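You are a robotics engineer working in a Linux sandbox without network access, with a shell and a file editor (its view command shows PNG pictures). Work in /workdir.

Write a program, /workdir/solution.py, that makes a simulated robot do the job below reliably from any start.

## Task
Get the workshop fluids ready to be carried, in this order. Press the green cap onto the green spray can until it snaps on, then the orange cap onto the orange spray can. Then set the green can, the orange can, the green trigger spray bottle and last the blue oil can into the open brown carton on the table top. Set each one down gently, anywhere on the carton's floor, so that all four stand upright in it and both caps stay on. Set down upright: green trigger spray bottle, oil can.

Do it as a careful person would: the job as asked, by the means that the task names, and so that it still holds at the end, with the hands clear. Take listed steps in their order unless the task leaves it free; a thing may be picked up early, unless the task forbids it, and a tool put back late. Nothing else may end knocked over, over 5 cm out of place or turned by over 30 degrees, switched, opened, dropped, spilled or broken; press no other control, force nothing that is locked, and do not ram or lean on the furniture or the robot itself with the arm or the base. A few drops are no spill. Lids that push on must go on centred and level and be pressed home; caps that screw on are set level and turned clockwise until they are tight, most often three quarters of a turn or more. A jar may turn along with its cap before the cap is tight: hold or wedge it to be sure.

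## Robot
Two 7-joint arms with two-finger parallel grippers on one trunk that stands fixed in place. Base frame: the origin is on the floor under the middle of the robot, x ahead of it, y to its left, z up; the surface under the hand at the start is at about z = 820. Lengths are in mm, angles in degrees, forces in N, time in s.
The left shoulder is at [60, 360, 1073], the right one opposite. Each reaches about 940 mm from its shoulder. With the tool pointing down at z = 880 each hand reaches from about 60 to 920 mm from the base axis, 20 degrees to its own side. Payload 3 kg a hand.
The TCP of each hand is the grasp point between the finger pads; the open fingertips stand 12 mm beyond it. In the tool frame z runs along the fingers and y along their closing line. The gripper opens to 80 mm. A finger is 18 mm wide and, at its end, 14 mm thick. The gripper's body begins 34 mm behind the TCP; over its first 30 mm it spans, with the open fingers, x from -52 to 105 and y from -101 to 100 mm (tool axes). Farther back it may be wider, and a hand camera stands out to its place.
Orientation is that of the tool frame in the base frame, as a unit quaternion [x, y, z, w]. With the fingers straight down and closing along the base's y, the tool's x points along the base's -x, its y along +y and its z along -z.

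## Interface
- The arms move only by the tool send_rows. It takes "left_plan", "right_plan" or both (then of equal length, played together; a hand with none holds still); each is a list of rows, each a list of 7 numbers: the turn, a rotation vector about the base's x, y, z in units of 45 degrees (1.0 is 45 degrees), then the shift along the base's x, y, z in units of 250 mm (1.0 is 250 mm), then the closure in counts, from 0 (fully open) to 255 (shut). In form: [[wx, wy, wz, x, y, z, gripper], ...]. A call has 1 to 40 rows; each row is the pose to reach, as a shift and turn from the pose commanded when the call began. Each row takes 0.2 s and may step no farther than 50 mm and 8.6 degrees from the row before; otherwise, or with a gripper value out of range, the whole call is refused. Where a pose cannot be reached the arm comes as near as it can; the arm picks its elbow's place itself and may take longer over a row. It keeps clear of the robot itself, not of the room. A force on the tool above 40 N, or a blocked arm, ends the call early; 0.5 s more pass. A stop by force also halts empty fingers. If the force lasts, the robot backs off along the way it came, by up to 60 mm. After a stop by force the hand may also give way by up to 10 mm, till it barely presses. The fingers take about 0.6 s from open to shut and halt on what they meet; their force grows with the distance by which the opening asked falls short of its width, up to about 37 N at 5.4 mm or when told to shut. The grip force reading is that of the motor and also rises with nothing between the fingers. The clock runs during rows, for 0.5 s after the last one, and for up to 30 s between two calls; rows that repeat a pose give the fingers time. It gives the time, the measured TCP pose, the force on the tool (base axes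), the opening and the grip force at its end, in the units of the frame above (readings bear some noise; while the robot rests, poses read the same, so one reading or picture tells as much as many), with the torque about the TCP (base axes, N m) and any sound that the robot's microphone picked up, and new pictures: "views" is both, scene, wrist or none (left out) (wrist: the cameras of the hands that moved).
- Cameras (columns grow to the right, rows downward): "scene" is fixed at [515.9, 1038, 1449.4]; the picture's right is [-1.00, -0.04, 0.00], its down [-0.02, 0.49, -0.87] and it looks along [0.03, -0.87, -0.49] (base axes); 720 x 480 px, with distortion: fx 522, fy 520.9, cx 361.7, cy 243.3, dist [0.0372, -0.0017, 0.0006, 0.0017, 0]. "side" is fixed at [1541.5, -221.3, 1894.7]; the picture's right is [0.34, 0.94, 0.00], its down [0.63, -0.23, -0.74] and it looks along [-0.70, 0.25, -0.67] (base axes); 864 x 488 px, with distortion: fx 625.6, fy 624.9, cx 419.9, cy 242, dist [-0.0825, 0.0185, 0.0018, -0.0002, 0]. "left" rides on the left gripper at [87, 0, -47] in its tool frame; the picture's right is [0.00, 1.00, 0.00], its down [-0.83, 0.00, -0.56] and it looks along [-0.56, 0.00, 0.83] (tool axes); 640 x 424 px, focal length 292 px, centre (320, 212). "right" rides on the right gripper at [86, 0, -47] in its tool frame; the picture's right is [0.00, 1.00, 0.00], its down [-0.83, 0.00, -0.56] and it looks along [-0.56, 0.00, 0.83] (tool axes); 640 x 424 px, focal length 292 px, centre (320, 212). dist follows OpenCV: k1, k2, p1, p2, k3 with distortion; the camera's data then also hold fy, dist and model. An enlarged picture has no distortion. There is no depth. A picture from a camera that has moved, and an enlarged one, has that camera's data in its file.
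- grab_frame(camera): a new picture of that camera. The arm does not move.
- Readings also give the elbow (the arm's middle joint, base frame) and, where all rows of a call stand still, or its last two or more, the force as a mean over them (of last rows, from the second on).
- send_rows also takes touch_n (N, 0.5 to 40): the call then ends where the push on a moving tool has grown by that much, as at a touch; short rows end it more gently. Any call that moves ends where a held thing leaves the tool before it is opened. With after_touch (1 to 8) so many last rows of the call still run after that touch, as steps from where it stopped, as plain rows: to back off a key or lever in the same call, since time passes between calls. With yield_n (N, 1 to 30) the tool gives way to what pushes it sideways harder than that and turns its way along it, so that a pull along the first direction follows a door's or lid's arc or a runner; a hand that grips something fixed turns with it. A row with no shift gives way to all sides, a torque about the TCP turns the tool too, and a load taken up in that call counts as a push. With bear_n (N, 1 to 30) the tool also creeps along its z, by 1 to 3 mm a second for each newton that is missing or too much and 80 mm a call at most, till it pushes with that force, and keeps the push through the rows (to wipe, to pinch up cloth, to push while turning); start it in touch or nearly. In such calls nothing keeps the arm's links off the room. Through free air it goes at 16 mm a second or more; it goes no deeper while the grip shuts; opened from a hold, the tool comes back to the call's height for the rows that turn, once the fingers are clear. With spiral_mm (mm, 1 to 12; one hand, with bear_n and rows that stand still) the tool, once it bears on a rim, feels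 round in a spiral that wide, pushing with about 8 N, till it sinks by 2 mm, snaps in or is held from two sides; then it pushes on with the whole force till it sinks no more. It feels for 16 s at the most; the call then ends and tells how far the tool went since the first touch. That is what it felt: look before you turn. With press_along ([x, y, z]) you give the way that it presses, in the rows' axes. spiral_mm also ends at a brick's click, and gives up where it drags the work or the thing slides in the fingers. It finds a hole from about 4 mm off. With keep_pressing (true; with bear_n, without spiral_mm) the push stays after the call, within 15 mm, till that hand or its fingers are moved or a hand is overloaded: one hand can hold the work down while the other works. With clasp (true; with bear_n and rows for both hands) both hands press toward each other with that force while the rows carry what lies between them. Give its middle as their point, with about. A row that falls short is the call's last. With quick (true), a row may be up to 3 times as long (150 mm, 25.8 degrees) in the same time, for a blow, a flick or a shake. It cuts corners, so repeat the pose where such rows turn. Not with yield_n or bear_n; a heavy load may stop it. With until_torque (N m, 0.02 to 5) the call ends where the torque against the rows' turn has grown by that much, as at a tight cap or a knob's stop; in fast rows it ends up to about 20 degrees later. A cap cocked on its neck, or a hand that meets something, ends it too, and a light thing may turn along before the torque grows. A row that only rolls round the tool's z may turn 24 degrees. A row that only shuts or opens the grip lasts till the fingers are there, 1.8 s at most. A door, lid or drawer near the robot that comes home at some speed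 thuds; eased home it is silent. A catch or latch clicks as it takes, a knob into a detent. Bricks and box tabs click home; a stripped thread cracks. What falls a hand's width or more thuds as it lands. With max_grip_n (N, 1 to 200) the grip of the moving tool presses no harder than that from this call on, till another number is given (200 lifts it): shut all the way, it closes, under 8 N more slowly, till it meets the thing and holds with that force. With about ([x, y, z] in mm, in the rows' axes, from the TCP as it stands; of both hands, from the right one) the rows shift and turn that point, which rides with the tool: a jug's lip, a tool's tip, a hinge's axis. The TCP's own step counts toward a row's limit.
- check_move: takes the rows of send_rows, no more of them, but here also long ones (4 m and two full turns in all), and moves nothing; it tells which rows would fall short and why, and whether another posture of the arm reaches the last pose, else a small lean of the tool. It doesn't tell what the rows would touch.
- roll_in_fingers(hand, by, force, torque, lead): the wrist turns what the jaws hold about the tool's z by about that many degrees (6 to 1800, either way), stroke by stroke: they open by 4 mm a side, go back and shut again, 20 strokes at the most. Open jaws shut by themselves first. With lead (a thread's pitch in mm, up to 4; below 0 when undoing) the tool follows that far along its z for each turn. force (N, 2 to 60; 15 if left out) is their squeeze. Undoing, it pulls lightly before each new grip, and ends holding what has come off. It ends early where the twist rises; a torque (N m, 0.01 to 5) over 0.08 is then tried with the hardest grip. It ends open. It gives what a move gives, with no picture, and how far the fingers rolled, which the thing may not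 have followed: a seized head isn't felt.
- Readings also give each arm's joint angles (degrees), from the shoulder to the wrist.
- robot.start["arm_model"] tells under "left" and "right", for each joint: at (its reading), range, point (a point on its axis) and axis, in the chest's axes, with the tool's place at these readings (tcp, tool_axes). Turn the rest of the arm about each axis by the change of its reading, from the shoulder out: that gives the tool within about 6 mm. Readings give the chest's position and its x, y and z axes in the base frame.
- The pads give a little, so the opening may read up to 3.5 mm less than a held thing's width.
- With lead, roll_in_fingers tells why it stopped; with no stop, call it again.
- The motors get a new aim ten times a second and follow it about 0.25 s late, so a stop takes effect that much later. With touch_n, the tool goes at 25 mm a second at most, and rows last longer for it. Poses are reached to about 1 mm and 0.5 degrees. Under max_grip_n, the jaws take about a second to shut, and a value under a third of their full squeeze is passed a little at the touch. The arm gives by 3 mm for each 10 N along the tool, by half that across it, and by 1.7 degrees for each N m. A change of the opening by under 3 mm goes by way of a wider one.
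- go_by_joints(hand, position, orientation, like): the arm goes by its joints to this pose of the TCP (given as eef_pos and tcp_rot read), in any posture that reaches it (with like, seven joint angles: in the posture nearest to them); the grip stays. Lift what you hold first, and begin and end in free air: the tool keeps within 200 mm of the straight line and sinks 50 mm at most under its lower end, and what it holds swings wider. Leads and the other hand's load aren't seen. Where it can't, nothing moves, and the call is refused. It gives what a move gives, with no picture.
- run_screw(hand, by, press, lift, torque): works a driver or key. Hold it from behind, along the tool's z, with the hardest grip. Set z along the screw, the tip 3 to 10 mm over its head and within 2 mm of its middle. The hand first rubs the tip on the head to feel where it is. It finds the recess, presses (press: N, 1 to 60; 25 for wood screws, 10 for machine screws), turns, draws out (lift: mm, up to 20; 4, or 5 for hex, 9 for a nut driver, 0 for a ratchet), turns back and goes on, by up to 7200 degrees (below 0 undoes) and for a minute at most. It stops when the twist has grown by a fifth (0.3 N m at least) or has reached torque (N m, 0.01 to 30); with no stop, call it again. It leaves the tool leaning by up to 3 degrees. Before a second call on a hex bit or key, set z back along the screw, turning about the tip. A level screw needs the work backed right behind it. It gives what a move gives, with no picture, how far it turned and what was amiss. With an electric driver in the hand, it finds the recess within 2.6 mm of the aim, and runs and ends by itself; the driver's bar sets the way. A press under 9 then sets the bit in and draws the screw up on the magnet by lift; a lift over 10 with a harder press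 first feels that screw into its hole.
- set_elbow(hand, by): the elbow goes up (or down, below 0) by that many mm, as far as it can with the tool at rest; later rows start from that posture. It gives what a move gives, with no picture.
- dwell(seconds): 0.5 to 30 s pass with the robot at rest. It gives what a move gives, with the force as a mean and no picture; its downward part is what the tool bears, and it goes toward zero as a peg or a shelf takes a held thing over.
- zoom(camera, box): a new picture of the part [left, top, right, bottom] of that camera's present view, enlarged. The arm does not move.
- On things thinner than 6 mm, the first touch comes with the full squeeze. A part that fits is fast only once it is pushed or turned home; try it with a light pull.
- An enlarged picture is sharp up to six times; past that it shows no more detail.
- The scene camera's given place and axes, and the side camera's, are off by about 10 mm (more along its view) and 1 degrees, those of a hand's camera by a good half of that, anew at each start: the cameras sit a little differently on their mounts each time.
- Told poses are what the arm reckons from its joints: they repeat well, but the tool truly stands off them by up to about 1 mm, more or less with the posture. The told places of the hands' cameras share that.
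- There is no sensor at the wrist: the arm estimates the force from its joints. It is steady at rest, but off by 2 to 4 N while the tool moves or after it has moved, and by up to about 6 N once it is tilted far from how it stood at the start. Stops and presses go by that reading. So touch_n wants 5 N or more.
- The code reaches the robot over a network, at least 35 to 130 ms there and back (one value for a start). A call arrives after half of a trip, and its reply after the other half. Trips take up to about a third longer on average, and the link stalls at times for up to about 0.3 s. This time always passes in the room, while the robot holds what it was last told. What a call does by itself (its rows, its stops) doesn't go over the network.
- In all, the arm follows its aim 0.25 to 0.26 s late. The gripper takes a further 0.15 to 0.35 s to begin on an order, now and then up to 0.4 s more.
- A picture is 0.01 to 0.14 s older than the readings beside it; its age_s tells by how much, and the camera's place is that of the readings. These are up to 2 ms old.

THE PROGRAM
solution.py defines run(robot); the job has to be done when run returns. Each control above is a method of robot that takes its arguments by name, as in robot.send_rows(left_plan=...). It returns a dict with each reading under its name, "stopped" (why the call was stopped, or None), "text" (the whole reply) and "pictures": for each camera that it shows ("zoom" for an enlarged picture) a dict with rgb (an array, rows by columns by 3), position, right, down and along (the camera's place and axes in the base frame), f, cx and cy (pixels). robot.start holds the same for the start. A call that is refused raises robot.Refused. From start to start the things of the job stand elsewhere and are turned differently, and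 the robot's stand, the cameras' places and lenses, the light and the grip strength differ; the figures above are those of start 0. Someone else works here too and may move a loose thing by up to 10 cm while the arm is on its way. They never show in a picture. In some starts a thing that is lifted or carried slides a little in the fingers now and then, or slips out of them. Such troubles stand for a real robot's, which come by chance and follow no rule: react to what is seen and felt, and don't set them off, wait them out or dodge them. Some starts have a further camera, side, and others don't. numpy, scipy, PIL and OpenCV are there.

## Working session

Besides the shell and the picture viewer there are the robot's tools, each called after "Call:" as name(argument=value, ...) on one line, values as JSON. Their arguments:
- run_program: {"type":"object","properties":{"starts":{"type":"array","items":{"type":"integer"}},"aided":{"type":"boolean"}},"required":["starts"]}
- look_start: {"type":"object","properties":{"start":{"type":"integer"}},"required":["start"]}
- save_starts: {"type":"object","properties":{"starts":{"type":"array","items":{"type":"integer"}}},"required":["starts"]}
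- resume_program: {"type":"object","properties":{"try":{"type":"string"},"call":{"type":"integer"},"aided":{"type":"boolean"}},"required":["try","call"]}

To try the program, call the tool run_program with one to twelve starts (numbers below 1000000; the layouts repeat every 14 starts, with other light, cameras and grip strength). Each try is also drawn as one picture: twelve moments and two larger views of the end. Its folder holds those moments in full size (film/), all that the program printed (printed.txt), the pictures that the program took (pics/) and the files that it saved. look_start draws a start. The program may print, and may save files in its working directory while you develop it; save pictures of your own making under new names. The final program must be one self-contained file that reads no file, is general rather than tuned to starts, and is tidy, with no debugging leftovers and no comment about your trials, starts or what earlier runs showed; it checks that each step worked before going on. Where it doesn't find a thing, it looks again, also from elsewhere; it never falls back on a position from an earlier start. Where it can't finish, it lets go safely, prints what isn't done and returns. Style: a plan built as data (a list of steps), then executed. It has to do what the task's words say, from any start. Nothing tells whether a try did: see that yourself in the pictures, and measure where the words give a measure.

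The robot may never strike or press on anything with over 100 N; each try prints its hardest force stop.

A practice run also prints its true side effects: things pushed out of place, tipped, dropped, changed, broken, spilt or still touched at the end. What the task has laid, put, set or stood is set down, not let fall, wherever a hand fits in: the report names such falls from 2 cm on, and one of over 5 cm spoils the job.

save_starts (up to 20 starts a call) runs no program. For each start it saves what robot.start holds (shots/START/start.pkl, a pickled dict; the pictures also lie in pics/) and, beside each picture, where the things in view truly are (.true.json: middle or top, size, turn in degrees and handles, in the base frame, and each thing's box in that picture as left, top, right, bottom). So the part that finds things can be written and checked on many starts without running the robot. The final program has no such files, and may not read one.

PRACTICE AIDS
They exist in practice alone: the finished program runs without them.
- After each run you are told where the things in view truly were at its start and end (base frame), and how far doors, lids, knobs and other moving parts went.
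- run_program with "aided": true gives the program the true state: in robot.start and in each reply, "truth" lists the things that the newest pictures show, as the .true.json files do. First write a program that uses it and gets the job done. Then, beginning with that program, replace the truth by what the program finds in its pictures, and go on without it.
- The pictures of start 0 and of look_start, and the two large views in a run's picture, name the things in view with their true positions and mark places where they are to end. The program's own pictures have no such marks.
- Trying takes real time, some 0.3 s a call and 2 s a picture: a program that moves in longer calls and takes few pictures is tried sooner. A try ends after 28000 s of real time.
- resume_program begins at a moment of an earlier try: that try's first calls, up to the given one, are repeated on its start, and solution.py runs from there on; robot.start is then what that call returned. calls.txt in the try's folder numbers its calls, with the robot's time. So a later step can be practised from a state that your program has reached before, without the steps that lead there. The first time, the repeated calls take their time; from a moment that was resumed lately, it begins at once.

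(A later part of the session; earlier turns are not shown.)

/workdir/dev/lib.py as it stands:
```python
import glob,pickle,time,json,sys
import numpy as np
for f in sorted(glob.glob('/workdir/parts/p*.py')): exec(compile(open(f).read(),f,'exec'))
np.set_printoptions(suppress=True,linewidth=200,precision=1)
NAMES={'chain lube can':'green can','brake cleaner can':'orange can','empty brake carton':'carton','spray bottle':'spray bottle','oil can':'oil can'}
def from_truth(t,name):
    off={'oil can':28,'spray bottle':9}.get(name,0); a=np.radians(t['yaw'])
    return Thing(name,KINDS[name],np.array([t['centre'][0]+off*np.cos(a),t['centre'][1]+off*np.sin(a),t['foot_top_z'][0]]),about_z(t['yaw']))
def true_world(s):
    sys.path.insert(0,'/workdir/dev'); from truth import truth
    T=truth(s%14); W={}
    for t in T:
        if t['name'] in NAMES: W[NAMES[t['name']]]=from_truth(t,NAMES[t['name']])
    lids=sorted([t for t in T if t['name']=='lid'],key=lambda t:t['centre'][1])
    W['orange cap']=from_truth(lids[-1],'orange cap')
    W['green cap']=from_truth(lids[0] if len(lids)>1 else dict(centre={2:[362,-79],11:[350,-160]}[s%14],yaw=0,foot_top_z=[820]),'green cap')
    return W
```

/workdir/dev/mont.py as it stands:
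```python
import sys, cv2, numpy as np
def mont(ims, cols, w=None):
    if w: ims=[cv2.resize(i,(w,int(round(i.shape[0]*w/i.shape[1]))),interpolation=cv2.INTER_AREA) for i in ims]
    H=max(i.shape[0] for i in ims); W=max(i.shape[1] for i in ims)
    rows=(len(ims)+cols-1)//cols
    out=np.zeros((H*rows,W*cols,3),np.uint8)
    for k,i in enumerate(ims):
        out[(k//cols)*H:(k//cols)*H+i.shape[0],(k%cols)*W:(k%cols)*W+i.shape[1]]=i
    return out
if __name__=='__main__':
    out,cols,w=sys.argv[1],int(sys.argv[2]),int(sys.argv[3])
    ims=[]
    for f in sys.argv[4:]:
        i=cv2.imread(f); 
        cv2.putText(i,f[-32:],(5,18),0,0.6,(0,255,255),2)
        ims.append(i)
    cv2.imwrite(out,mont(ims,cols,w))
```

```bash
cd /workdir; cat parts/p7_motion.py parts/p8_job.py
```

```text
# ---------------------------------------------------------------- moving

FAST, STEADY, SLOW = 44.0, 34.0, 5.0    # mm a row
SHUT = 255


class Arms:
    """Sends poses to the two arms and keeps their latest readings."""

    def __init__(self, robot, planner):
        self.robot, self.planner = robot, planner
        self.reading = robot.start
        self.closure = {hand: 0 if self.width(hand) > OPEN - 5 else SHUT for hand in SIDES}

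    def width(self, hand):
        return self.reading[f"{hand}_grip_width"]

    def frame(self, hand):
        return (np.array(self.reading[f"{hand}_eef_pos"]),
                Rotation.from_quat(self.reading[f"{hand}_tcp_rot"]).as_matrix())

    def pose(self, hand):
        """The measured pose, its yaw wound as the last joint stands."""
        place, axes = self.frame(hand)
        yaw = np.degrees(np.arctan2(-axes[0, 1], axes[1, 1]))
        along = about_z(-yaw) @ axes[:, 2]
        wound = self.planner.arms[hand].heading(place) + SIDES[hand] * self.reading[f"{hand}_joint angles"][6]
        return np.r_[place, wound + wrap(yaw - wound), np.degrees(np.arctan2(along[0], -along[2]))]

    def rows(self, hand, poses):
        place, axes = self.frame(hand)
        turns = Rotation.from_matrix(tool_axes(poses) @ axes.T).as_rotvec(degrees=True) / 45
        return [[*turn.tolist(), *((pose[:3] - place) / 250).tolist(), self.closure[hand]]
                for turn, pose in zip(turns, np.asarray(poses))]

    def send(self, rows, **options):
        self.reading = self.robot.send_rows(**{f"{hand}_plan": plan for hand, plan in rows.items()}, **options)
        return self.reading["stopped"]

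    def glide(self, goals, speed=FAST, **options):
        """Moves hands along straight lines, easing in and out. Returns why it stopped early, if it did."""
        starts = {hand: self.pose(hand) for hand in goals}
        ways = np.array([goals[hand] - starts[hand] for hand in goals])
        steps = max(np.linalg.norm(ways[:, :3], axis=1).max() / speed, np.linalg.norm(ways[:, 3:], axis=1).max() / 7.6)
        if steps > 22:
            halfway = {hand: (starts[hand] + goals[hand]) / 2 for hand in goals}
            return self.glide(halfway, speed, **options) or self.glide(goals, speed, **options)
        paces = np.r_[0.4, np.ones(max(int(np.ceil(steps - 0.8)), 0)), 0.4, 0]
        shares = np.cumsum(paces)[:, None] / paces.sum()
        return self.send({hand: self.rows(hand, starts[hand] + shares * way) for hand, way in zip(goals, ways)},
                         **options)

    def follow(self, hand, waypoints, speed=FAST):
        """Moves through free air, and raises Trouble if the hand is stopped or falls short."""
        for waypoint in waypoints:
            if np.abs(waypoint - self.pose(hand)).max() < 0.6:
                continue
            stopped = self.glide({hand: waypoint}, speed)
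            if not stopped and np.abs(waypoint - self.pose(hand)).max() > 4:
                stopped = self.glide({hand: waypoint}, speed)
            if stopped:
                raise Trouble(f"the {hand} hand was stopped: {stopped}")
            if np.abs(waypoint - self.pose(hand)).max() > 12:
                raise Trouble(f"the {hand} hand fell short of its way")

    def settle(self, hand, pose):
        """Brings the hand to a nearby pose as exactly as it goes."""
        self.follow(hand, [pose], STEADY)
        if np.abs(pose - self.pose(hand)).max() > 0.7:
            self.follow(hand, [pose], STEADY)

    def feel_down(self, hand, pose, force):
        """Goes slowly to a pose and tells whether a touch of this force ended the move."""
        return bool(self.glide({hand: pose}, SLOW, touch_n=force))

    def grip(self, hand, closure):
        self.closure[hand] = closure
        for _ in range(2):
            self.send({hand: [[0, 0, 0, 0, 0, 0, closure]] * 2})
            if closure or self.width(hand) > OPEN - 2:
                break
        return self.width(hand)

    def heard(self, sound):
        return any(line.startswith("heard") and sound in line for line in self.reading["text"].splitlines())

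# ---------------------------------------------------------------- keeping track of the things

FOUND = 0.36       # the least merit of a thing in several views from afar
CONFIRMED = 0.42   # the same in a view from close by
CAPS = {"green can": "green cap", "orange can": "orange cap"}


class Scene:
    """What is known of the things: those that rest somewhere, and the one in a hand."""

    def __init__(self, robot, arms):
        self.robot, self.arms = robot, arms
        self.cameras = {hand: Camera() for hand in SIDES}
        self.things = {}
        self.holder, self.load = None, None
        self.snapped, self.packed = set(), set()
        self.doubted = set()

    def others(self, *names):
        return [thing for name, thing in self.things.items() if name not in names]

    def held(self):
        place, axes = self.arms.frame(self.holder)
        return replace(self.load, place=place + axes @ self.load.place, axes=axes @ self.load.axes)

    def hold(self, hand, thing):
        place, axes = self.arms.frame(hand)
        self.holder, self.load = hand, replace(thing, place=(thing.place - place) @ axes, axes=axes.T @ thing.axes)
        self.things.pop(thing.name, None)

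    def look(self, hand):
        arms, other = self.arms, other_hand(hand)
        blockers = [finger_model(arms.width(hand), arms.frame(hand)),
                    arm_model(arms.planner.arms[other], arms.pose(other), arms.reading[f"{other}_elbow"])]
        if self.load:
            blockers.append(self.held())
        return View(self.robot.grab_frame(camera=hand)["pictures"][hand], self.cameras[hand], blockers)

    def find(self, name, kind, bench, found, upright, hints=()):
        """The best fit of a model at the likeliest places that the things found so far leave free, or None."""
        others = list({**self.things, **found}.values())
        fits = []
        for k, guess in enumerate([*hints, *bench.guesses(postures(name, kind, upright), 4)]):
            hinted = k < len(hints)
            if not hinted and "carton" in found and in_carton(guess, found["carton"]):
                guess = replace(guess, place=guess.place + CARTON_WALL * UP)
            result = fit_resting(guess, bench.views, others, 10)
            if result.merit < FOUND or result.size < 100 or overlap(result.thing, found.values()) > 12:
                continue
            if kind is BARE_CAN and not hinted:
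                label = hues_seen(result.thing, bench.views, others).get("label")
                lead = label["green"].mean() - label["orange"].mean() if label else 0
                if (lead if name == "green can" else -lead) < 0.012:
                    continue
            fits.append(result)
        return max(fits, key=lambda result: result.merit, default=None)

    def locate(self, views, toppled):
        """Finds all things anew in these views, and returns the names of those that are not found."""
        bench, found = Bench(views), {}
        held = self.load.name if self.load else None

        def find(name, kind):
            known = self.things.get(name)
            hints = [replace(known, kind=kind)] if known else []
            result = self.find(name, kind, bench, found, True, hints)
            if toppled and not result and name != "carton":
                result = self.find(name, kind, bench, found, False)
            if result:
                found[name] = result.thing
            return bool(result)

        missing = [name for name in ("carton", "spray bottle", "oil can") if name != held and not find(name, KINDS[name])]
        for can, cap in CAPS.items():
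            if can == held or can in self.snapped and find(can, CAPPED[can]):
                continue
            lost = [name for name in (cap, can) if name != held and not find(name, KINDS[name])]
            if not lost:
                self.snapped.discard(can)
            missing += lost if can not in self.snapped else [can]
            if can in self.snapped:
                found.pop(can, None), found.pop(cap, None)
        self.things.update(found)
        return missing

    def confirm(self, name, views):
        """Corrects the place of a thing, and raises Trouble if it or one of its neighbours has been moved."""
        thing, others = self.things[name], self.others(name)
        result = fit_resting(thing, views, others, 10)
        rivals = [fit_resting(replace(guess, place=np.r_[guess.place[:2], thing.place[2]]), views, others, 10)
                  for guess in Bench(views).guesses(postures(name, thing.kind, True), 2, thing.place)]
        if result.merit < CONFIRMED or any(
                rival.merit > result.merit + 0.06 and rival.size > result.size / 2 and overlap(rival.thing, others) < 12
                and np.linalg.norm(rival.thing.place - result.thing.place) > 8 for rival in rivals):
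            raise Trouble(f"the {name} is not where it was")
        self.things[name] = result.thing
        for other in others:
            result = fit_resting(other, views, self.others(other.name), 6)
            if result.merit < 0.27 and result.size > 80 and other.name not in self.doubted:
                self.doubted.add(other.name)
                raise Trouble(f"the {other.name} is not where it was")

    def confirm_load(self, view):
        """Corrects how the load sits in the fingers, and raises Trouble if it has swung or is not seen."""
        before = self.held()
        result = fit_held(before, view, self.others(), self.arms.frame(self.holder))
        if result.merit < 0.35:
            raise Trouble(f"the {before.name} does not sit in the fingers as it did")
        self.hold(self.holder, result.thing)
        if dot(before.axes[:, 2], result.thing.axes[:, 2]) < np.cos(np.radians(6)):
            raise Trouble(f"the {before.name} has swung in the fingers")


# ---------------------------------------------------------------- the job

# Poses of the left hand; the right hand takes their mirror images.
PARK = (400, 470, 1250, -50, 18)
SURVEY = [[(590, 200, 1230, -15, -24), (620, 230, 1280, 60, -20)],
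          [(450, 330, 1300, 0, -15), (600, 420, 1280, -80, -15), (680, 300, 1220, -165, -5)],
          [(760, 230, 1200, -30, -10), (560, 560, 1220, 10, -10), (380, 420, 1250, 30, -35)]]
ROUNDS = 14

Step = namedtuple("Step", "words action is_done name")


def other_hand(hand):
    return "right" if hand == "left" else "left"


def mirrored(pose, hand):
    return np.array(pose, float) * [1, SIDES[hand], 1, SIDES[hand], 1]


def best_of(options, problem):
    if not options:
        raise Trouble(problem)
    return options[0]


class Job:
    """Carries out a plan. After any trouble it draws back, surveys the bench and goes on with what is left."""

    def __init__(self, robot):
        self.planner = Planner(robot.start)
        self.arms = Arms(robot, self.planner)
        self.scene = Scene(robot, self.arms)
        self.calibrated = False
        self.homes = []
        self.left = []

    def execute(self, plan):
        self.left = list(plan)
        for _ in range(ROUNDS):
            try:
                self.survey()
                self.left = [step for step in plan if not step.is_done(self, step.name)]
                if not self.left:
                    break
                while self.left:
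                    step = self.left[0]
                    step.action(self, step.name)
                    print("done:", step.words)
                    self.left.pop(0)
                    self.scene.doubted.clear()
            except Trouble as trouble:
                print("trouble:", trouble)
        self.stand_clear()
        for step in self.left:
            print("not done:", step.words)

    def stand_clear(self):
        try:
            self.draw_back()
            if self.scene.load:
                self.set_aside()
            for hand in SIDES:
                self.park(hand)
        except Trouble as trouble:
            print("trouble:", trouble)

    # ---- looking around

    def survey(self):
        """Looks at the bench from more and more places till all things are found."""
        scene = self.scene
        self.draw_back()
        for hand in SIDES if self.calibrated else ():
            self.park(hand)
        hands = [hand for hand in SIDES if hand != scene.holder or scene.load.name in CAPS.values()]
        views = [scene.look(hand) for hand in SIDES]
        for stage, poses in enumerate(SURVEY):
            for pose in poses:
                if stopped := self.arms.glide({hand: mirrored(pose, hand) for hand in hands}):
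                    raise Trouble(f"the survey was stopped: {stopped}")
                views += [scene.look(hand) for hand in hands]
            if not self.calibrated:
                if stage == 0:
                    continue
                for camera in scene.cameras.values():
                    calibrate(camera, [view for view in views if view.camera is camera])
                self.calibrated = True
            missing = scene.locate(views, stage > 0)
            if not missing:
                self.homes += [thing.place for thing in scene.others("carton") if thing.place[2] < TABLE + 1]
                return
        raise Trouble("cannot find the " + " and the ".join(missing))

    # ---- moving about

    def draw_back(self):
        """Forgets a load that has left the fingers, and lifts the hands out from among the things."""
        scene, arms = self.scene, self.arms
        if scene.load and arms.width(scene.holder) < scene.load.kind.width / 2:
            scene.holder, scene.load = None, None
        for hand in SIDES:
            if hand != scene.holder and arms.closure[hand]:
                arms.grip(hand, 0)
            pose = arms.pose(hand)
            if pose[2] < TABLE + 300:
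                arms.glide({hand: raised(pose, min(TABLE + 300 - pose[2], HOVER))}, 20)

    def go(self, hand, goal):
        load = self.scene.load if hand == self.scene.holder else None
        way = self.planner.route(hand, self.arms.pose(hand), goal, load, obstacles(self.scene.others()))
        if way is None:
            raise Trouble(f"the {hand} hand has no free way")
        self.arms.follow(hand, way, STEADY if load else FAST)

    def park(self, hand):
        pose = mirrored(PARK, hand)
        if hand == self.scene.holder:
            poses, costs = self.planner.reachable(hand, [(*pose[:3], yaw) for yaw in YAW_STEPS],
                                                  upright_grasp(self.scene.load).lean, 0)
            pose = poses[costs.argmin()]
        if np.abs(self.arms.pose(hand) - pose).max() > 10:
            self.go(hand, pose)

    def travel(self, hand, goal):
        self.park(other_hand(hand))
        self.go(hand, goal)

    def descend(self, hand, pose):
        """Goes down through what should be free air, and draws back from anything that it touches."""
        start = self.arms.pose(hand)
        if self.arms.feel_down(hand, pose, 8):
            self.planner.bumps.append(pose)
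            self.arms.follow(hand, [start], 20)
            raise Trouble(f"the {hand} hand touched something on its way down")

    # ---- taking and letting go

    def take(self, name, pick):
        scene, arms, hand = self.scene, self.arms, pick.hand
        planned = scene.things[name]

        def pose():
            thing = scene.things[name]
            turn = wrap(Thing(name, None, 0, thing.axes @ planned.axes.T).yaw)
            return np.r_[thing.to_base(planned.to_local(pick.pose[:3])), pick.pose[3] + turn, pick.pose[4]]

        self.travel(hand, raised(pose(), HOVER))
        scene.confirm(name, [scene.look(hand)])
        arms.follow(hand, [raised(pose(), HOVER - 15)], 20)
        self.descend(hand, pose())
        scene.confirm(name, [scene.look(hand)])
        if np.abs(pose() - arms.pose(hand)).max() > 3:
            self.descend(hand, pose())
        if abs(arms.grip(hand, SHUT) - planned.kind.width) > 6:
            self.planner.bumps.append(pose())
            raise Trouble(f"the {name} is not in the fingers as it should be")
        thing, (place, axes) = scene.things[name], arms.frame(hand)
        scene.hold(hand, replace(thing, place=thing.place + axes[:, 1] * dot(place - pose()[:3], axes[:, 1])))
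        arms.follow(hand, [raised(arms.pose(hand), 30)], 12)

    def let_go(self, thing):
        """Opens the fingers, draws the hand up and checks that the thing stands as it should."""
        scene, arms, hand = self.scene, self.arms, self.scene.holder
        arms.grip(hand, 0)
        scene.holder, scene.load = None, None
        scene.things[thing.name] = thing
        arms.follow(hand, [raised(arms.pose(hand), HOVER)], 20)
        scene.confirm(thing.name, [scene.look(hand)])

    def set_down(self, foot, yaw):
        """Lowers the load from above this place till it is felt to stand."""
        scene, arms, hand = self.scene, self.arms, self.scene.holder
        pose = pose_over(scene.load, foot, yaw)
        arms.follow(hand, [np.r_[pose[:2], arms.pose(hand)[2], pose[3:]]], 20)
        touched = arms.feel_down(hand, raised(pose, -14), 6)
        if touched and arms.pose(hand)[2] > pose[2] + 6:
            touched = arms.feel_down(hand, raised(pose, -14), 9)
        if arms.width(hand) < scene.load.kind.width / 2:
            raise Trouble(f"the {scene.load.name} has slipped out")
        if not touched or arms.pose(hand)[2] > pose[2] + 15:
            self.planner.bumps.append(pose)
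            raise Trouble(f"the {scene.load.name} does not come to stand")
        thing = scene.held()
        return replace(thing, place=np.r_[thing.place[:2], foot[2]], axes=about_z(thing.yaw))

    def set_aside(self):
        """Stands the load on a free place of the bench where a thing has stood before."""
        scene, hand = self.scene, self.scene.holder
        points, options = obstacles(scene.others()), []
        for home in self.homes:
            there = replace(scene.load, place=home, axes=np.eye(3))
            options += self.planner.stands(hand, upright_grasp(scene.load), there, points)
        spot = best_of(sorted(options, key=lambda option: option.cost), f"there is no room for the {scene.load.name}")
        self.travel(hand, raised(spot.pose, HOVER))
        self.let_go(self.set_down(np.r_[spot.pose[:2], TABLE], spot.pose[3]))

    # ---- the two kinds of step

    def is_capped(self, can):
        return can in self.scene.snapped

    def cap(self, can):
        scene, arms, cap = self.scene, self.arms, CAPS[can]
        if not scene.load:
            picks = self.planner.cap_picks(scene.things[cap], scene.things[can], scene.others(cap, can))
            self.take(cap, best_of(picks, f"no hand can bring the {cap} to its can"))
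        hand = scene.holder
        presses = self.planner.presses(hand, upright_grasp(scene.load), scene.things[can], obstacles(scene.others(can)))
        if not presses:
            self.set_aside()
            raise Trouble(f"the {can} is out of reach in this grasp")
        yaw = presses[0].pose[3]

        def seat(above):
            return pose_over(scene.load, scene.things[can].place + (CAP_SEAT + above) * UP, yaw)

        self.travel(hand, seat(HOVER) + [*(about_z(yaw) @ [25, 0, 0]), 0, 0])
        for above in (42, 30):
            view = scene.look(hand)
            scene.confirm_load(view)
            scene.confirm(can, [view])
            arms.settle(hand, seat(above))
        snap = False
        for force, depth in ((6, 15), (20, 30), (28, 40)):
            if not snap:
                arms.feel_down(hand, seat(-depth), force)
                snap = arms.heard("snap")
        if not snap:
            arms.follow(hand, [seat(42)], 12)
            self.set_aside()
            raise Trouble(f"the {cap} did not snap on")
        scene.snapped.add(can)
        self.let_go(replace(scene.things[can], kind=CAPPED[can]))

    def is_packed(self, name):
        thing = self.scene.things.get(name)
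        return (name in self.scene.packed and thing is not None and thing.tilt < 5
                and in_carton(thing, self.scene.things["carton"]))

    def pack(self, name):
        scene, arms = self.scene, self.arms
        names = [step.name for step in self.left if step.action is Job.pack]
        things = [scene.things.get(one) or scene.held() for one in names]
        picks = [self.planner.picks(thing, obstacles(scene.others(*names[:k + 1]))) for k, thing in enumerate(things)]
        if scene.load:
            picks[0] = [Option(0, scene.holder, upright_grasp(scene.load), arms.pose(scene.holder))]
        carton = scene.things["carton"]
        spot = best_of(self.planner.layouts(things, picks, carton, scene.others("carton", *names)),
                       f"no hand can bring the {name} into the carton")
        scene.packed.discard(name)
        if not scene.load:
            self.take(name, next(pick for pick in picks[0] if pick[1:3] == spot[1:3]))
        self.travel(spot.hand, raised(spot.pose, CARRY))
        views = [scene.look(spot.hand), scene.look(other_hand(spot.hand))]
        scene.confirm_load(views[0])
        scene.confirm("carton", views)
        foot = scene.things["carton"].to_base(carton.to_local(standing_at(things[0], spot).place))
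        thing = self.set_down(foot, spot.pose[3])
        scene.packed.add(name)
        self.let_go(thing)


PLAN = [
    Step("press the green cap onto the green can", Job.cap, Job.is_capped, "green can"),
    Step("press the orange cap onto the orange can", Job.cap, Job.is_capped, "orange can"),
    Step("set the green can into the carton", Job.pack, Job.is_packed, "green can"),
    Step("set the orange can into the carton", Job.pack, Job.is_packed, "orange can"),
    Step("set the spray bottle into the carton", Job.pack, Job.is_packed, "spray bottle"),
    Step("set the oil can into the carton", Job.pack, Job.is_packed, "oil can"),
]


def run(robot):
    Job(robot).execute(PLAN)
```

```bash
cd /workdir; cat dev/build.sh dev/spy.py dev/rp.py dev/data.py; ls dev runs; du -sh runs; df -h . | tail -1
```

```text
#!/bin/bash
cd /workdir
python3 - "$@" <<'PY'
import glob,sys
s='\n\n'.join(open(f).read().rstrip('\n')+'\n' for f in sorted(glob.glob('parts/p*.py')))
for f in sys.argv[1:]: s+=open(f).read()
open('solution.py','w').write(s); compile(s,'s','exec'); print(s.count('\n'),'lines')
PY


# ---- development logger
_Job, _print = Job, print
def run(robot):
    import pickle, traceback, time
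    trace, log, true = [], [], {}
    state = dict(last=robot.start)
    NAMES={'chain lube can':'green can','brake cleaner can':'orange can','empty brake carton':'carton','spray bottle':'spray bottle','oil can':'oil can','lid':'lid'}
    def note(r):
        lids=[]
        for t in r.get('truth') or []:
            n=NAMES.get(t['name'])
            if n=='lid': lids.append(t)
            elif n: true[n]=t
        if lids: true['lids']=lids
    def say(*a):
        line=' '.join(map(str,a)); trace.append('## '+line)
        if not line.startswith('done'): _print(round(state['last']['clock']), line[:150])
    globals()['print']=say
    job=Job(robot); send=job.arms.send; look=job.scene.look
    def spy(rows,**o):
        r=send(rows,**o); l=state['last']=job.arms.reading; note(l); h=list(rows)[0]
        extra=[x for x in l['text'].split('\n') if not x.startswith(('left_','right_','clock','chest','left joints','right joints','stopped'))]
        trace.append(f"{l['clock']} {h[0]} {job.arms.pose(h).round(1).tolist()} F{l[h+'_contact_force']} w{l[h+'_grip_width']} {(r or '')[16:110]} {[e for e in extra if 'so far' not in e] or ''}")
        return r
    job.arms.send=spy
    grab=robot.grab_frame
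    class R:
        def grab_frame(s,**k):
            r=grab(**k); note(r); state['pic']=r['pictures'][k['camera']]; return r
    job.scene.robot=R()
    def pack(t): return (t.name,t.kind is CAPPED.get(t.name),t.place,t.axes)
    def spy_look(h):
        v=look(h); sc=job.scene
        log.append(dict(cam=h,pic=state['pic'],true=dict(true),things=[pack(t) for t in sc.things.values()],held=sc.load and pack(sc.held()),snapped=set(sc.snapped),
                        tag=traceback.extract_stack()[-2].name if traceback.extract_stack()[-2].name!='<listcomp>' else traceback.extract_stack()[-3].name,last={k:x for k,x in job.arms.reading.items() if k not in('pictures','arm_model')}))
        trace.append(f'look {len(log)-1} {h} {log[-1]["tag"]}'); return v
    job.scene.look=spy_look
    locate=job.scene.locate
    def spy_locate(views,*a):
        m=locate(views,*a); trace.append(f'locate {len(views)} missing {m} '+' '.join(f'{n}{t.place.round().astype(int).tolist()}y{t.yaw:.0f}t{t.tilt:.0f}' for n,t in job.scene.things.items())); return m
    job.scene.locate=spy_locate
    try: job.execute(PLAN)
    except Exception as e:
        _print('CRASH',traceback.format_exc()[-400:]); trace.append(traceback.format_exc())
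    pickle.dump(dict(log=log,cams={h:(c.mount,c.bench) for h,c in job.scene.cameras.items()},start={k:x for k,x in robot.start.items() if k!='pictures'}),open('log.pkl','wb')); open('trace.txt','w').write('\n'.join(trace))
exec(open('/workdir/dev/data.py').read())
class FakeArms(Arms):
    def __init__(s,r,P): s.reading=r; s.planner=P
class Replay:
    def __init__(s,run):
        D=pickle.load(open(glob.glob('/workdir/runs/'+run)[0]+'/log.pkl','rb')); s.L=D['log']; s.C={h:Camera(*x) for h,x in D['cams'].items()}; s.P=Planner(D['start'])
    def thing(s,p): return Thing(p[0],CAPPED[p[0]] if p[1] else KINDS[p[0]],p[2],p[3])
    def scene(s,k):
        l=s.L[k]; sc=Scene(None,FakeArms(l['last'],s.P)); sc.cameras=s.C; sc.things={p[0]:s.thing(p) for p in l['things']}; sc.snapped=set(l['snapped'])
        if l['held']:
            t=s.thing(l['held']); sc.hold(min(SIDES,key=lambda h:np.linalg.norm(sc.arms.frame(h)[0]-t.middle)),t)
        class R:
            def grab_frame(_,camera): return dict(pictures={camera:l['pic']})
        sc.robot=R(); return sc
    def view(s,k): return s.scene(k).look(s.L[k]['cam'])
    def show(s,ks,cols=4,w=480,draw=True):
        ims=[]
        for k in ks:
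            v=s.view(k); im=overlay(v,list(s.scene(k).things.values())+v.blockers) if draw else v.rgb[...,::-1].copy(); cv2.putText(im,f"{k} {s.L[k]['tag']}",(5,22),0,.8,(0,255,255),2); ims.append(im)
        cv2.imwrite('/workdir/dev/m1.png',mont(ims,cols,w))
if __name__=='__main__' and len(sys.argv)>2: Replay(sys.argv[1]).show([int(a) for a in sys.argv[2:]])
exec(open('/workdir/dev/lib.py').read())
from mont import mont
import os
RUNS=sorted(glob.glob('/workdir/runs/00[89]_start*'),key=lambda r:int(r.split('start')[-1]))
def load(run):
    return pickle.load(open(run+'/log.pkl','rb'))
def view_of(l,cam):
    h=l['cam']; r=l['last']
    v=View(l['pic'],cam[h],[finger_model(r[h+'_grip_width'],(np.array(r[h+'_eef_pos']),Rotation.from_quat(r[h+'_tcp_rot']).as_matrix()))]); v.fingers=v.blockers[0]; return v
def world_of(l,first=None):
    W={}
    for n,t in (l['true'] if first is None else {**first['true'],**l['true']}).items():
        th=from_truth(t,n)
        if n in l['capped']: th.kind=CAPPED[n]
        W[n]=th
    for n in l['capped']: W.pop(n.replace('can','cap'),None)
    return W
def survey_of(L): return [l for l in L if l['tag'][0]=='S']
def mounts(run):
    f=run.replace('/runs/','/dev/cache/')+'.pkl'; os.makedirs('/workdir/dev/cache',exist_ok=True)
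    if not os.path.exists(f):
        import cal0; L=survey_of(load(run))
        pickle.dump({h:cal0.calibrate([cal0.View(l['pic']) for l in L if l['cam']==h],False,zs=0.5) for h in SIDES},open(f,'wb'))
    return pickle.load(open(f,'rb'))
def ids(v,things,step=2):
    px=np.stack(np.meshgrid(np.arange(0,640,step),np.arange(0,424,step)),-1).reshape(-1,2)*1.0
    return v.first_hits(px,things)[0].reshape(-1,len(range(0,640,step)))
def overlay(v,things):
    I=ids(v,things,1); im=v.rgb[...,::-1].copy()
    e=(I!=np.roll(I,1,0))|(I!=np.roll(I,1,1)); im[e]=(255,0,255); return im

def cams(run,L):
    M=mounts(run); C={h:Camera(M[h][:6]) for h in SIDES}
    for h in SIDES:
        c=np.concatenate([view_of(l,C).shades[::6,::6,1:].reshape(-1,2) for l in survey_of(L) if l['cam']==h])
        c=c[c[:,0]-c[:,1]>0.3]; m=np.median(c,0)
        for _ in range(8): m=c[np.linalg.norm(c-m,axis=1)<0.07].mean(0)
        C[h].bench=m
    return C
def crop(v,t,others,size=380,pad=1.25,hue=None):
    P=v.project(t.to_base(np.concatenate([p.points for p in t.kind.parts]))); lo=np.maximum(P.min(0),0); hi=np.minimum(P.max(0),v.size); c=(lo+hi)/2; s=size/(max((hi-lo).max(),20)*pad)
    A=np.array([[s,0,size/2-s*c[0]],[0,s,size/2-s*c[1]]])
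    src=v.rgb[...,::-1] if hue is None else np.uint8(v.hues[hue]*255)[...,None].repeat(3,2)
    im=cv2.warpAffine(np.ascontiguousarray(src),A,(size,size),flags=cv2.INTER_CUBIC)
    for k,p in enumerate(t.kind.parts):
        pts,n=silhouette(v,p,t)
        if len(pts):
            q=v.project(pts); ok=v.first_hits(q-0.6*n,[t,v.fingers]+others)[0]==k
            for a in q[ok]: cv2.circle(im,tuple(np.int32((A@np.r_[a,1]).round())),1,(255,0,255),-1)
    return im

def cams(run,L):
    f=run.replace('/runs/','/dev/cache/')+'.cam'
    if not os.path.exists(f):
        C={h:Camera() for h in SIDES}
        for h in SIDES: calibrate(C[h],[view_of(l,C) for l in survey_of(L) if l['cam']==h])
        pickle.dump({h:(c.mount,c.bench) for h,c in C.items()},open(f,'wb'))
    return {h:Camera(*x) for h,x in pickle.load(open(f,'rb')).items()}
dev:
aided_job.py
base.py
build.sh
cache
cal0.py
data.py
e1.py
e2.py
e3.py
e4.py
e5.py
e6.py
e7.py
lib.py
m1.png
m2.png
meas.py
meas2.py
mont.py
o1.txt
rp.py
showlog.py
spy.py
t1.py
t10.py
t11.py
t2.py
t3.py
t4.py
t5.py
t6.py
t7.py
t8.py
t9.py
tk.py
tp.py
truth.py

runs:
002_start3
003_start3
004_start3
005_start0
005_start2
006_start0
006_start3
007_start6
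008_start14
008_start15
008_start16
008_start17
009_start18
009_start19
009_start20
009_start21
009_start22
009_start23
009_start24
009_start25
009_start26
009_start27
010_start0
010_start1
010_start3
010_start5
011_start15
011_start18
1.4G	runs
/dev/vda        252G  2.8G   79G   4% /
```

View /workdir/start0/pics/000_side.png

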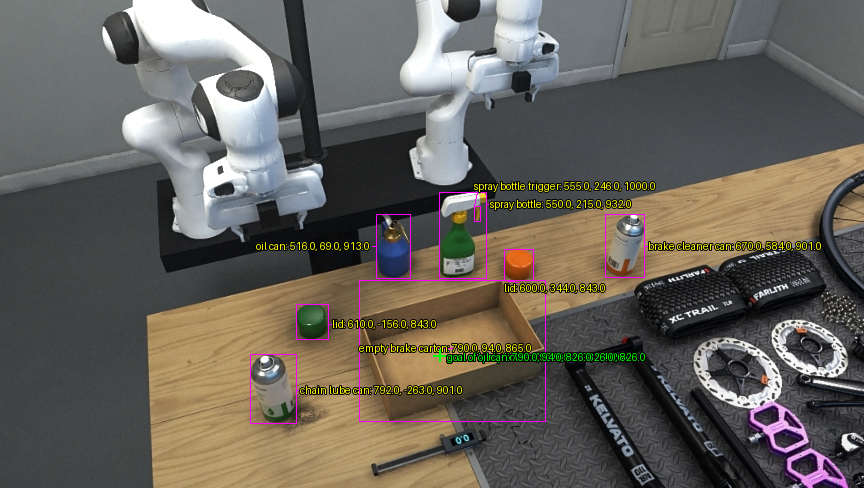

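```bash
cd /workdir; cat runs/011_start18/printed.txt; head -120 runs/011_start18/trace.txt | cut -c1-220; cat dev/lib.py | head -60
```

```text
96 trouble: the orange can is not where it was
124 trouble: the orange can is not where it was
152 trouble: the orange can is not where it was
181 trouble: the orange can is not where it was
208 trouble: the left hand was stopped: stopped in row 6 (left hand): the held thing left the tool; the commanded pose is now the measured one
283 trouble: the orange cap did not snap on
354 trouble: the orange cap did not snap on
426 trouble: the orange cap did not snap on
497 trouble: the orange cap did not snap on
552 trouble: there is no room for the orange cap
591 trouble: there is no room for the orange cap
630 trouble: there is no room for the orange cap
666 trouble: the left hand was stopped: stopped in row 3 (left hand): the force on the tool passed its limit at 45 N (the readings are from after the stop
697 trouble: the orange cap has swung in the fingers
699 trouble: there is no room for the orange cap
699 not done: press the orange cap onto the orange can
699 not done: set the green can into the carton
699 not done: set the orange can into the carton
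699 not done: set the spray bottle into the carton
699 not done: set the oil can into the carton
look 0 left survey
look 1 right survey
2.0 l [589.6, 199.9, 1230.2, -14.9, -24.1] F[-0.4, 3.0, 0.6] w79.9  
look 2 left survey
look 3 right survey
5.4 l [620.2, 230.8, 1280.0, 59.8, -20.3] F[-1.1, 1.4, -0.2] w79.9  
look 4 left survey
look 5 right survey
8.4 l [450.5, 329.5, 1299.9, 0.1, -14.7] F[0.6, 1.1, 0.8] w79.9  
look 6 left survey
look 7 right survey
11.7 l [599.8, 420.2, 1279.7, -80.0, -14.7] F[0.2, 0.3, -0.5] w79.9  
look 8 left survey
look 9 right survey
15.3 l [679.7, 299.5, 1220.7, -164.9, -5.1] F[-0.7, 0.4, 0.1] w79.9  
look 10 left survey
look 11 right survey
locate 12 missing [] carton[759, 35, 820]y93t0 spray bottle[524, 154, 820]y177t0 oil can[499, -101, 820]y-122t0 green cap[571, -251, 820]y0t0 green can[836, -352, 820]y0t0 orange cap[561, 251, 820]y0t0 orange can[640, 38
26.3 l [539.5, 384.7, 1235.0, -107.5, 6.5] F[0.3, 1.0, 0.7] w79.9  
28.9 l [400.3, 470.4, 1249.8, -50.1, 17.9] F[0.1, 0.4, 0.6] w79.9  
30.9 r [625.9, -275.8, 1089.7, 134.9, 5.0] F[0.8, -1.4, 1.6] w79.9  
32.9 r [571.1, -251.3, 957.9, 104.9, 15.0] F[-0.1, -1.1, 0.5] w79.9  
34.1 r [571.2, -251.2, 932.6, 105.1, 15.0] F[0.4, -1.2, 2.1] w79.9  
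look 12 right take
35.5 r [569.9, -250.1, 918.5, 105.1, 15.0] F[0.2, -1.0, 1.5] w79.9  
39.4 r [570.2, -250.8, 848.0, 105.1, 15.0] F[0.7, -0.8, 1.5] w79.9  
look 13 right take
41.5 r [570.3, -250.6, 847.9, 105.2, 15.1] F[1.1, 0.1, 1.4] w65.0  
43.1 r [570.1, -250.7, 878.3, 105.1, 15.0] F[-0.1, -0.5, 0.2] w65.0  
44.7 r [570.5, -250.6, 965.1, 105.2, 15.0] F[0.7, -0.3, 0.8] w65.0  
47.3 r [714.7, -301.6, 1014.6, 52.4, 15.0] F[-0.6, 0.4, 0.2] w65.0  
49.9 r [860.5, -352.7, 1062.5, 0.1, 14.9] F[-0.1, 0.9, -0.3] w65.0  
look 14 right cap
51.5 r [834.9, -351.3, 1018.6, -0.4, 15.1] F[0.2, 0.7, 1.7] w65.0  
look 15 right cap
52.9 r [834.8, -352.5, 1005.8, 0.1, 14.9] F[0.7, 0.2, -0.3] w65.0  
54.1 r [835.7, -351.0, 1005.8, 0.1, 15.4] F[-0.2, -0.1, -0.7] w65.0  
56.3 r [835.7, -351.6, 979.5, 0.1, 15.1] F[-1.1, 0.5, 1.1] w65.0  (right hand): the force on the tool changed by as much as was asked; the commanded pose now l 
58.0 r [835.5, -351.5, 978.5, 0.1, 15.1] F[-1.1, -0.4, 3.0] w64.8  (right hand): the force on the tool changed by as much as was asked; the commanded pose now l ['heard: snap']
59.3 r [835.5, -351.8, 977.3, 0.0, 15.1] F[-0.2, -0.3, 0.4] w79.7  
61.3 r [835.4, -352.1, 1062.6, 0.1, 15.2] F[1.2, 0.3, -0.8] w79.7  
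look 16 right let_go
## done: press the green cap onto the green can
63.9 r [617.4, -411.0, 1156.2, 24.8, 16.4] F[0.5, 0.1, 0.5] w79.7  
66.1 r [400.1, -469.4, 1249.9, 50.0, 18.0] F[0.2, 0.2, 0.2] w79.7  
67.3 r [400.4, -470.5, 1250.0, 50.0, 18.0] F[-0.1, 1.0, 0.2] w79.7  
70.9 l [480.7, 360.4, 1151.5, 42.5, -11.0] F[-1.6, 0.3, 1.3] w79.9  
74.5 l [561.2, 251.7, 1052.8, 135.0, -39.9] F[-0.2, 1.7, -0.1] w79.9  
76.1 l [561.6, 251.1, 939.8, 134.9, -40.3] F[-0.7, -0.7, 1.2] w79.9  
look 17 left take
77.4 l [559.4, 250.8, 925.5, 135.0, -39.9] F[-1.2, -0.8, 0.0] w79.9  
81.4 l [559.8, 251.4, 854.9, 135.1, -39.6] F[-0.1, 1.9, 0.2] w79.9  
look 18 left take
83.5 l [559.7, 251.1, 854.9, 135.0, -39.8] F[0.6, 1.9, 0.1] w65.3  
85.1 l [559.9, 251.4, 884.3, 135.0, -39.8] F[1.1, 0.5, -0.7] w65.2  
87.3 l [559.3, 251.6, 1068.0, 135.0, -39.8] F[-0.8, 0.4, -0.4] w65.2  
90.7 l [611.2, 309.8, 1069.0, 52.4, -40.1] F[-1.1, 2.4, 0.6] w64.3  
94.1 l [661.7, 367.1, 1069.7, -30.0, -39.7] F[-1.8, -0.4, -0.4] w64.3  
look 19 left cap
95.8 l [640.8, 377.6, 1034.6, -29.9, -39.6] F[-0.3, 1.0, 0.3] w64.3  
look 20 left cap
## trouble: the orange can is not where it was
98.0 l [640.8, 377.6, 1119.4, -29.9, -39.7] F[-0.3, 1.6, -0.1] w64.3  
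100.0 l [520.4, 423.8, 1184.7, -7.3, -39.8] F[1.5, 1.4, 0.2] w64.3  
102.0 l [399.9, 469.9, 1249.7, 14.7, -39.5] F[0.7, 1.5, -0.2] w64.3  
look 21 left survey
look 22 right survey
104.8 l [591.0, 200.5, 1230.2, -14.8, -24.1] F[-0.7, 1.0, -0.5] w64.3  
look 23 left survey
look 24 right survey
108.2 l [619.7, 230.5, 1280.2, 59.8, -20.1] F[-0.5, 1.2, 0.9] w64.3  
look 25 left survey
look 26 right survey
locate 6 missing [] carton[760, 34, 820]y93t0 spray bottle[524, 154, 820]y177t0 oil can[499, -101, 820]y-122t0 green can[838, -353, 820]y0t0 orange can[640, 380, 820]y0t0
114.6 r [509.7, -350.5, 1265.1, -5.0, -0.8] F[-0.1, -0.4, 0.6] w79.7  
117.2 r [399.8, -469.8, 1250.4, 50.1, 17.9] F[0.5, 1.0, 0.7] w79.7  
119.6 l [640.6, 298.3, 1179.1, 15.1, -29.8] F[-0.2, 2.7, 0.7] w64.3  
122.0 l [662.7, 365.6, 1077.1, -30.0, -39.6] F[-0.6, 1.4, -0.1] w64.3  
look 27 left cap
123.7 l [641.2, 378.0, 1034.3, -30.0, -39.7] F[0.5, 2.2, 0.1] w64.3  
look 28 left cap
## trouble: the orange can is not where it was
125.9 l [641.2, 377.5, 1119.2, -30.1, -39.8] F[-0.2, 1.2, 0.4] w64.3  
127.9 l [520.8, 423.5, 1184.4, -7.5, -39.7] F[0.3, 0.9, 0.0] w64.3  
129.9 l [400.3, 470.3, 1250.2, 14.9, -39.6] F[1.0, 1.7, 0.0] w64.3  
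look 29 left survey
look 30 right survey
132.8 l [589.4, 200.3, 1230.2, -14.7, -24.3] F[-0.5, 0.9, -0.9] w64.1  
look 31 left survey
look 32 right survey
136.2 l [620.5, 229.8, 1279.8, 59.7, -20.0] F[-2.0, 2.0, 1.0] w63.9  
look 33 left survey
look 34 right survey
locate 6 missing [] carton[760, 34, 820]y93t0 spray bottle[524, 154, 820]y177t0 oil can[499, -101, 820]y-122t0 green can[838, -352, 820]y0t0 orange can[640, 380, 820]y0t0
142.7 r [510.3, -350.0, 1264.7, -5.2, -1.0] F[1.4, 0.0, 0.8] w79.7  
145.3 r [400.3, -470.4, 1250.1, 50.0, 18.2] F[0.6, -0.3, 1.2] w79.7  
147.7 l [641.5, 298.0, 1178.5, 15.1, -30.0] F[0.6, 1.5, 1.3] w63.9  
150.1 l [661.9, 366.1, 1077.2, -30.1, -39.7] F[-0.4, -0.3, 0.0] w63.9  
look 35 left cap
151.8 l [642.7, 377.2, 1042.1, -30.1, -39.6] F[-0.5, 0.5, 0.1] w63.9  
look 36 left cap
## trouble: the orange can is not where it was
154.0 l [643.0, 377.4, 1119.8, -30.1, -39.6] F[-0.1, 1.2, -0.1] w63.9  
156.1 l [521.2, 423.6, 1185.3, -7.3, -39.6] F[-0.6, 0.7, 0.5] w63.9  
158.1 l [400.1, 469.9, 1249.9, 15.0, -39.6] F[-0.7, 1.9, -0.2] w63.7  
look 37 left survey
look 38 right survey
160.8 l [590.2, 200.0, 1229.8, -15.0, -24.1] F[0.0, 1.5, -0.3] w63.4  
look 39 left survey
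look 40 right survey
164.2 l [620.5, 230.0, 1279.6, 60.2, -20.1] F[0.7, 0.5, 0.0] w59.8  
look 41 left survey
look 42 right survey
locate 6 missing [] carton[760, 34, 820]y93t0 spray bottle[524, 154, 820]y177t0 oil can[499, -101, 820]y-122t0 green can[838, -352, 820]y0t0 orange can[640, 380, 820]y0t0
170.5 r [509.6, -350.1, 1265.0, -5.0, -1.0] F[0.0, -0.5, 0.5] w79.7  
173.1 r [399.6, -470.6, 1249.7, 50.2, 18.0] F[0.9, -0.2, -0.2] w79.7  
174.3 r [400.3, -470.0, 1250.1, 50.2, 18.0] F[0.8, 0.1, 0.3] w79.7  
176.7 l [641.8, 297.8, 1183.0, 15.1, -29.8] F[-0.3, 2.5, 1.0] w59.8  
179.1 l [664.3, 364.5, 1085.1, -30.0, -40.0] F[-0.1, 1.1, 0.2] w59.8  
look 43 left cap
import glob,pickle,time,json,sys
import numpy as np
for f in sorted(glob.glob('/workdir/parts/p*.py')): exec(compile(open(f).read(),f,'exec'))
np.set_printoptions(suppress=True,linewidth=200,precision=1)
NAMES={'chain lube can':'green can','brake cleaner can':'orange can','empty brake carton':'carton','spray bottle':'spray bottle','oil can':'oil can'}
def from_truth(t,name):
    off={'oil can':28,'spray bottle':9}.get(name,0); a=np.radians(t['yaw'])
    return Thing(name,KINDS[name],np.array([t['centre'][0]+off*np.cos(a),t['centre'][1]+off*np.sin(a),t['foot_top_z'][0]]),about_z(t['yaw']))
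def true_world(s):
    sys.path.insert(0,'/workdir/dev'); from truth import truth
    T=truth(s%14); W={}
    for t in T:
        if t['name'] in NAMES: W[NAMES[t['name']]]=from_truth(t,NAMES[t['name']])
    lids=sorted([t for t in T if t['name']=='lid'],key=lambda t:t['centre'][1])
    W['orange cap']=from_truth(lids[-1],'orange cap')
    W['green cap']=from_truth(lids[0] if len(lids)>1 else dict(centre={2:[362,-79],11:[350,-160]}[s%14],yaw=0,foot_top_z=[820]),'green cap')
    return W
```

```bash
cd /workdir; ls runs/008_start14 runs/011_start18 | head -40; for r in 008_start14 008_start17 009_start19; do echo == $r; cat runs/$r/printed.txt | cut -c1-200 | tail -12; done
```

```text
runs/008_start14:
calls.txt
film
film.png
log.pkl
pics
printed.txt
solution.py
trace.txt

runs/011_start18:
calls.txt
film
film.png
log.pkl
pics
printed.txt
solution.py
trace.txt
== 008_start14
STOP 36.5 right [609.8, -156.0, 964.9, 14.7, 0.0] F[-0.8, -0.4, 0.1] w0.0 stopped in row 5 (right hand): the held thing left the tool; the commanded pose is now the measured one 
FAIL Trouble('the right hand was stopped: stopped in row 5 (right hand): the held thing left the tool; the commanded pose is now the measured one')
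== 008_start17
green lean 15.0 touch 0.1 pressed 0.0 snap True
orange lean 0.0 touch 1.0 pressed -1.5 snap True
STOP 116.3 right [811.9, -284.6, 1099.4, 45.1, 28.0] F[0.4, 1.0, -1.3] w0.0 stopped in row 5 (right hand): the held thing left the tool; the commanded pose is now the measured one 
FAIL Trouble('the right hand was stopped: stopped in row 5 (right hand): the held thing left the tool; the commanded pose is now the measured one')
== 009_start19
STOP 173.5 left [678.6, 172.0, 1214.1, -163.8, -29.8] F[-0.6, 0.1, -1.3] w0.0 stopped in row 10 (left hand): the held thing left t
LOST spray bottle e held thing left the too from [455. 224. 820.] now [606.0, 197.0, 932.0] 0
oil can lean 30.0 w 16.8 slid 7.6 tilt 1
oil can touch True 5.6
```

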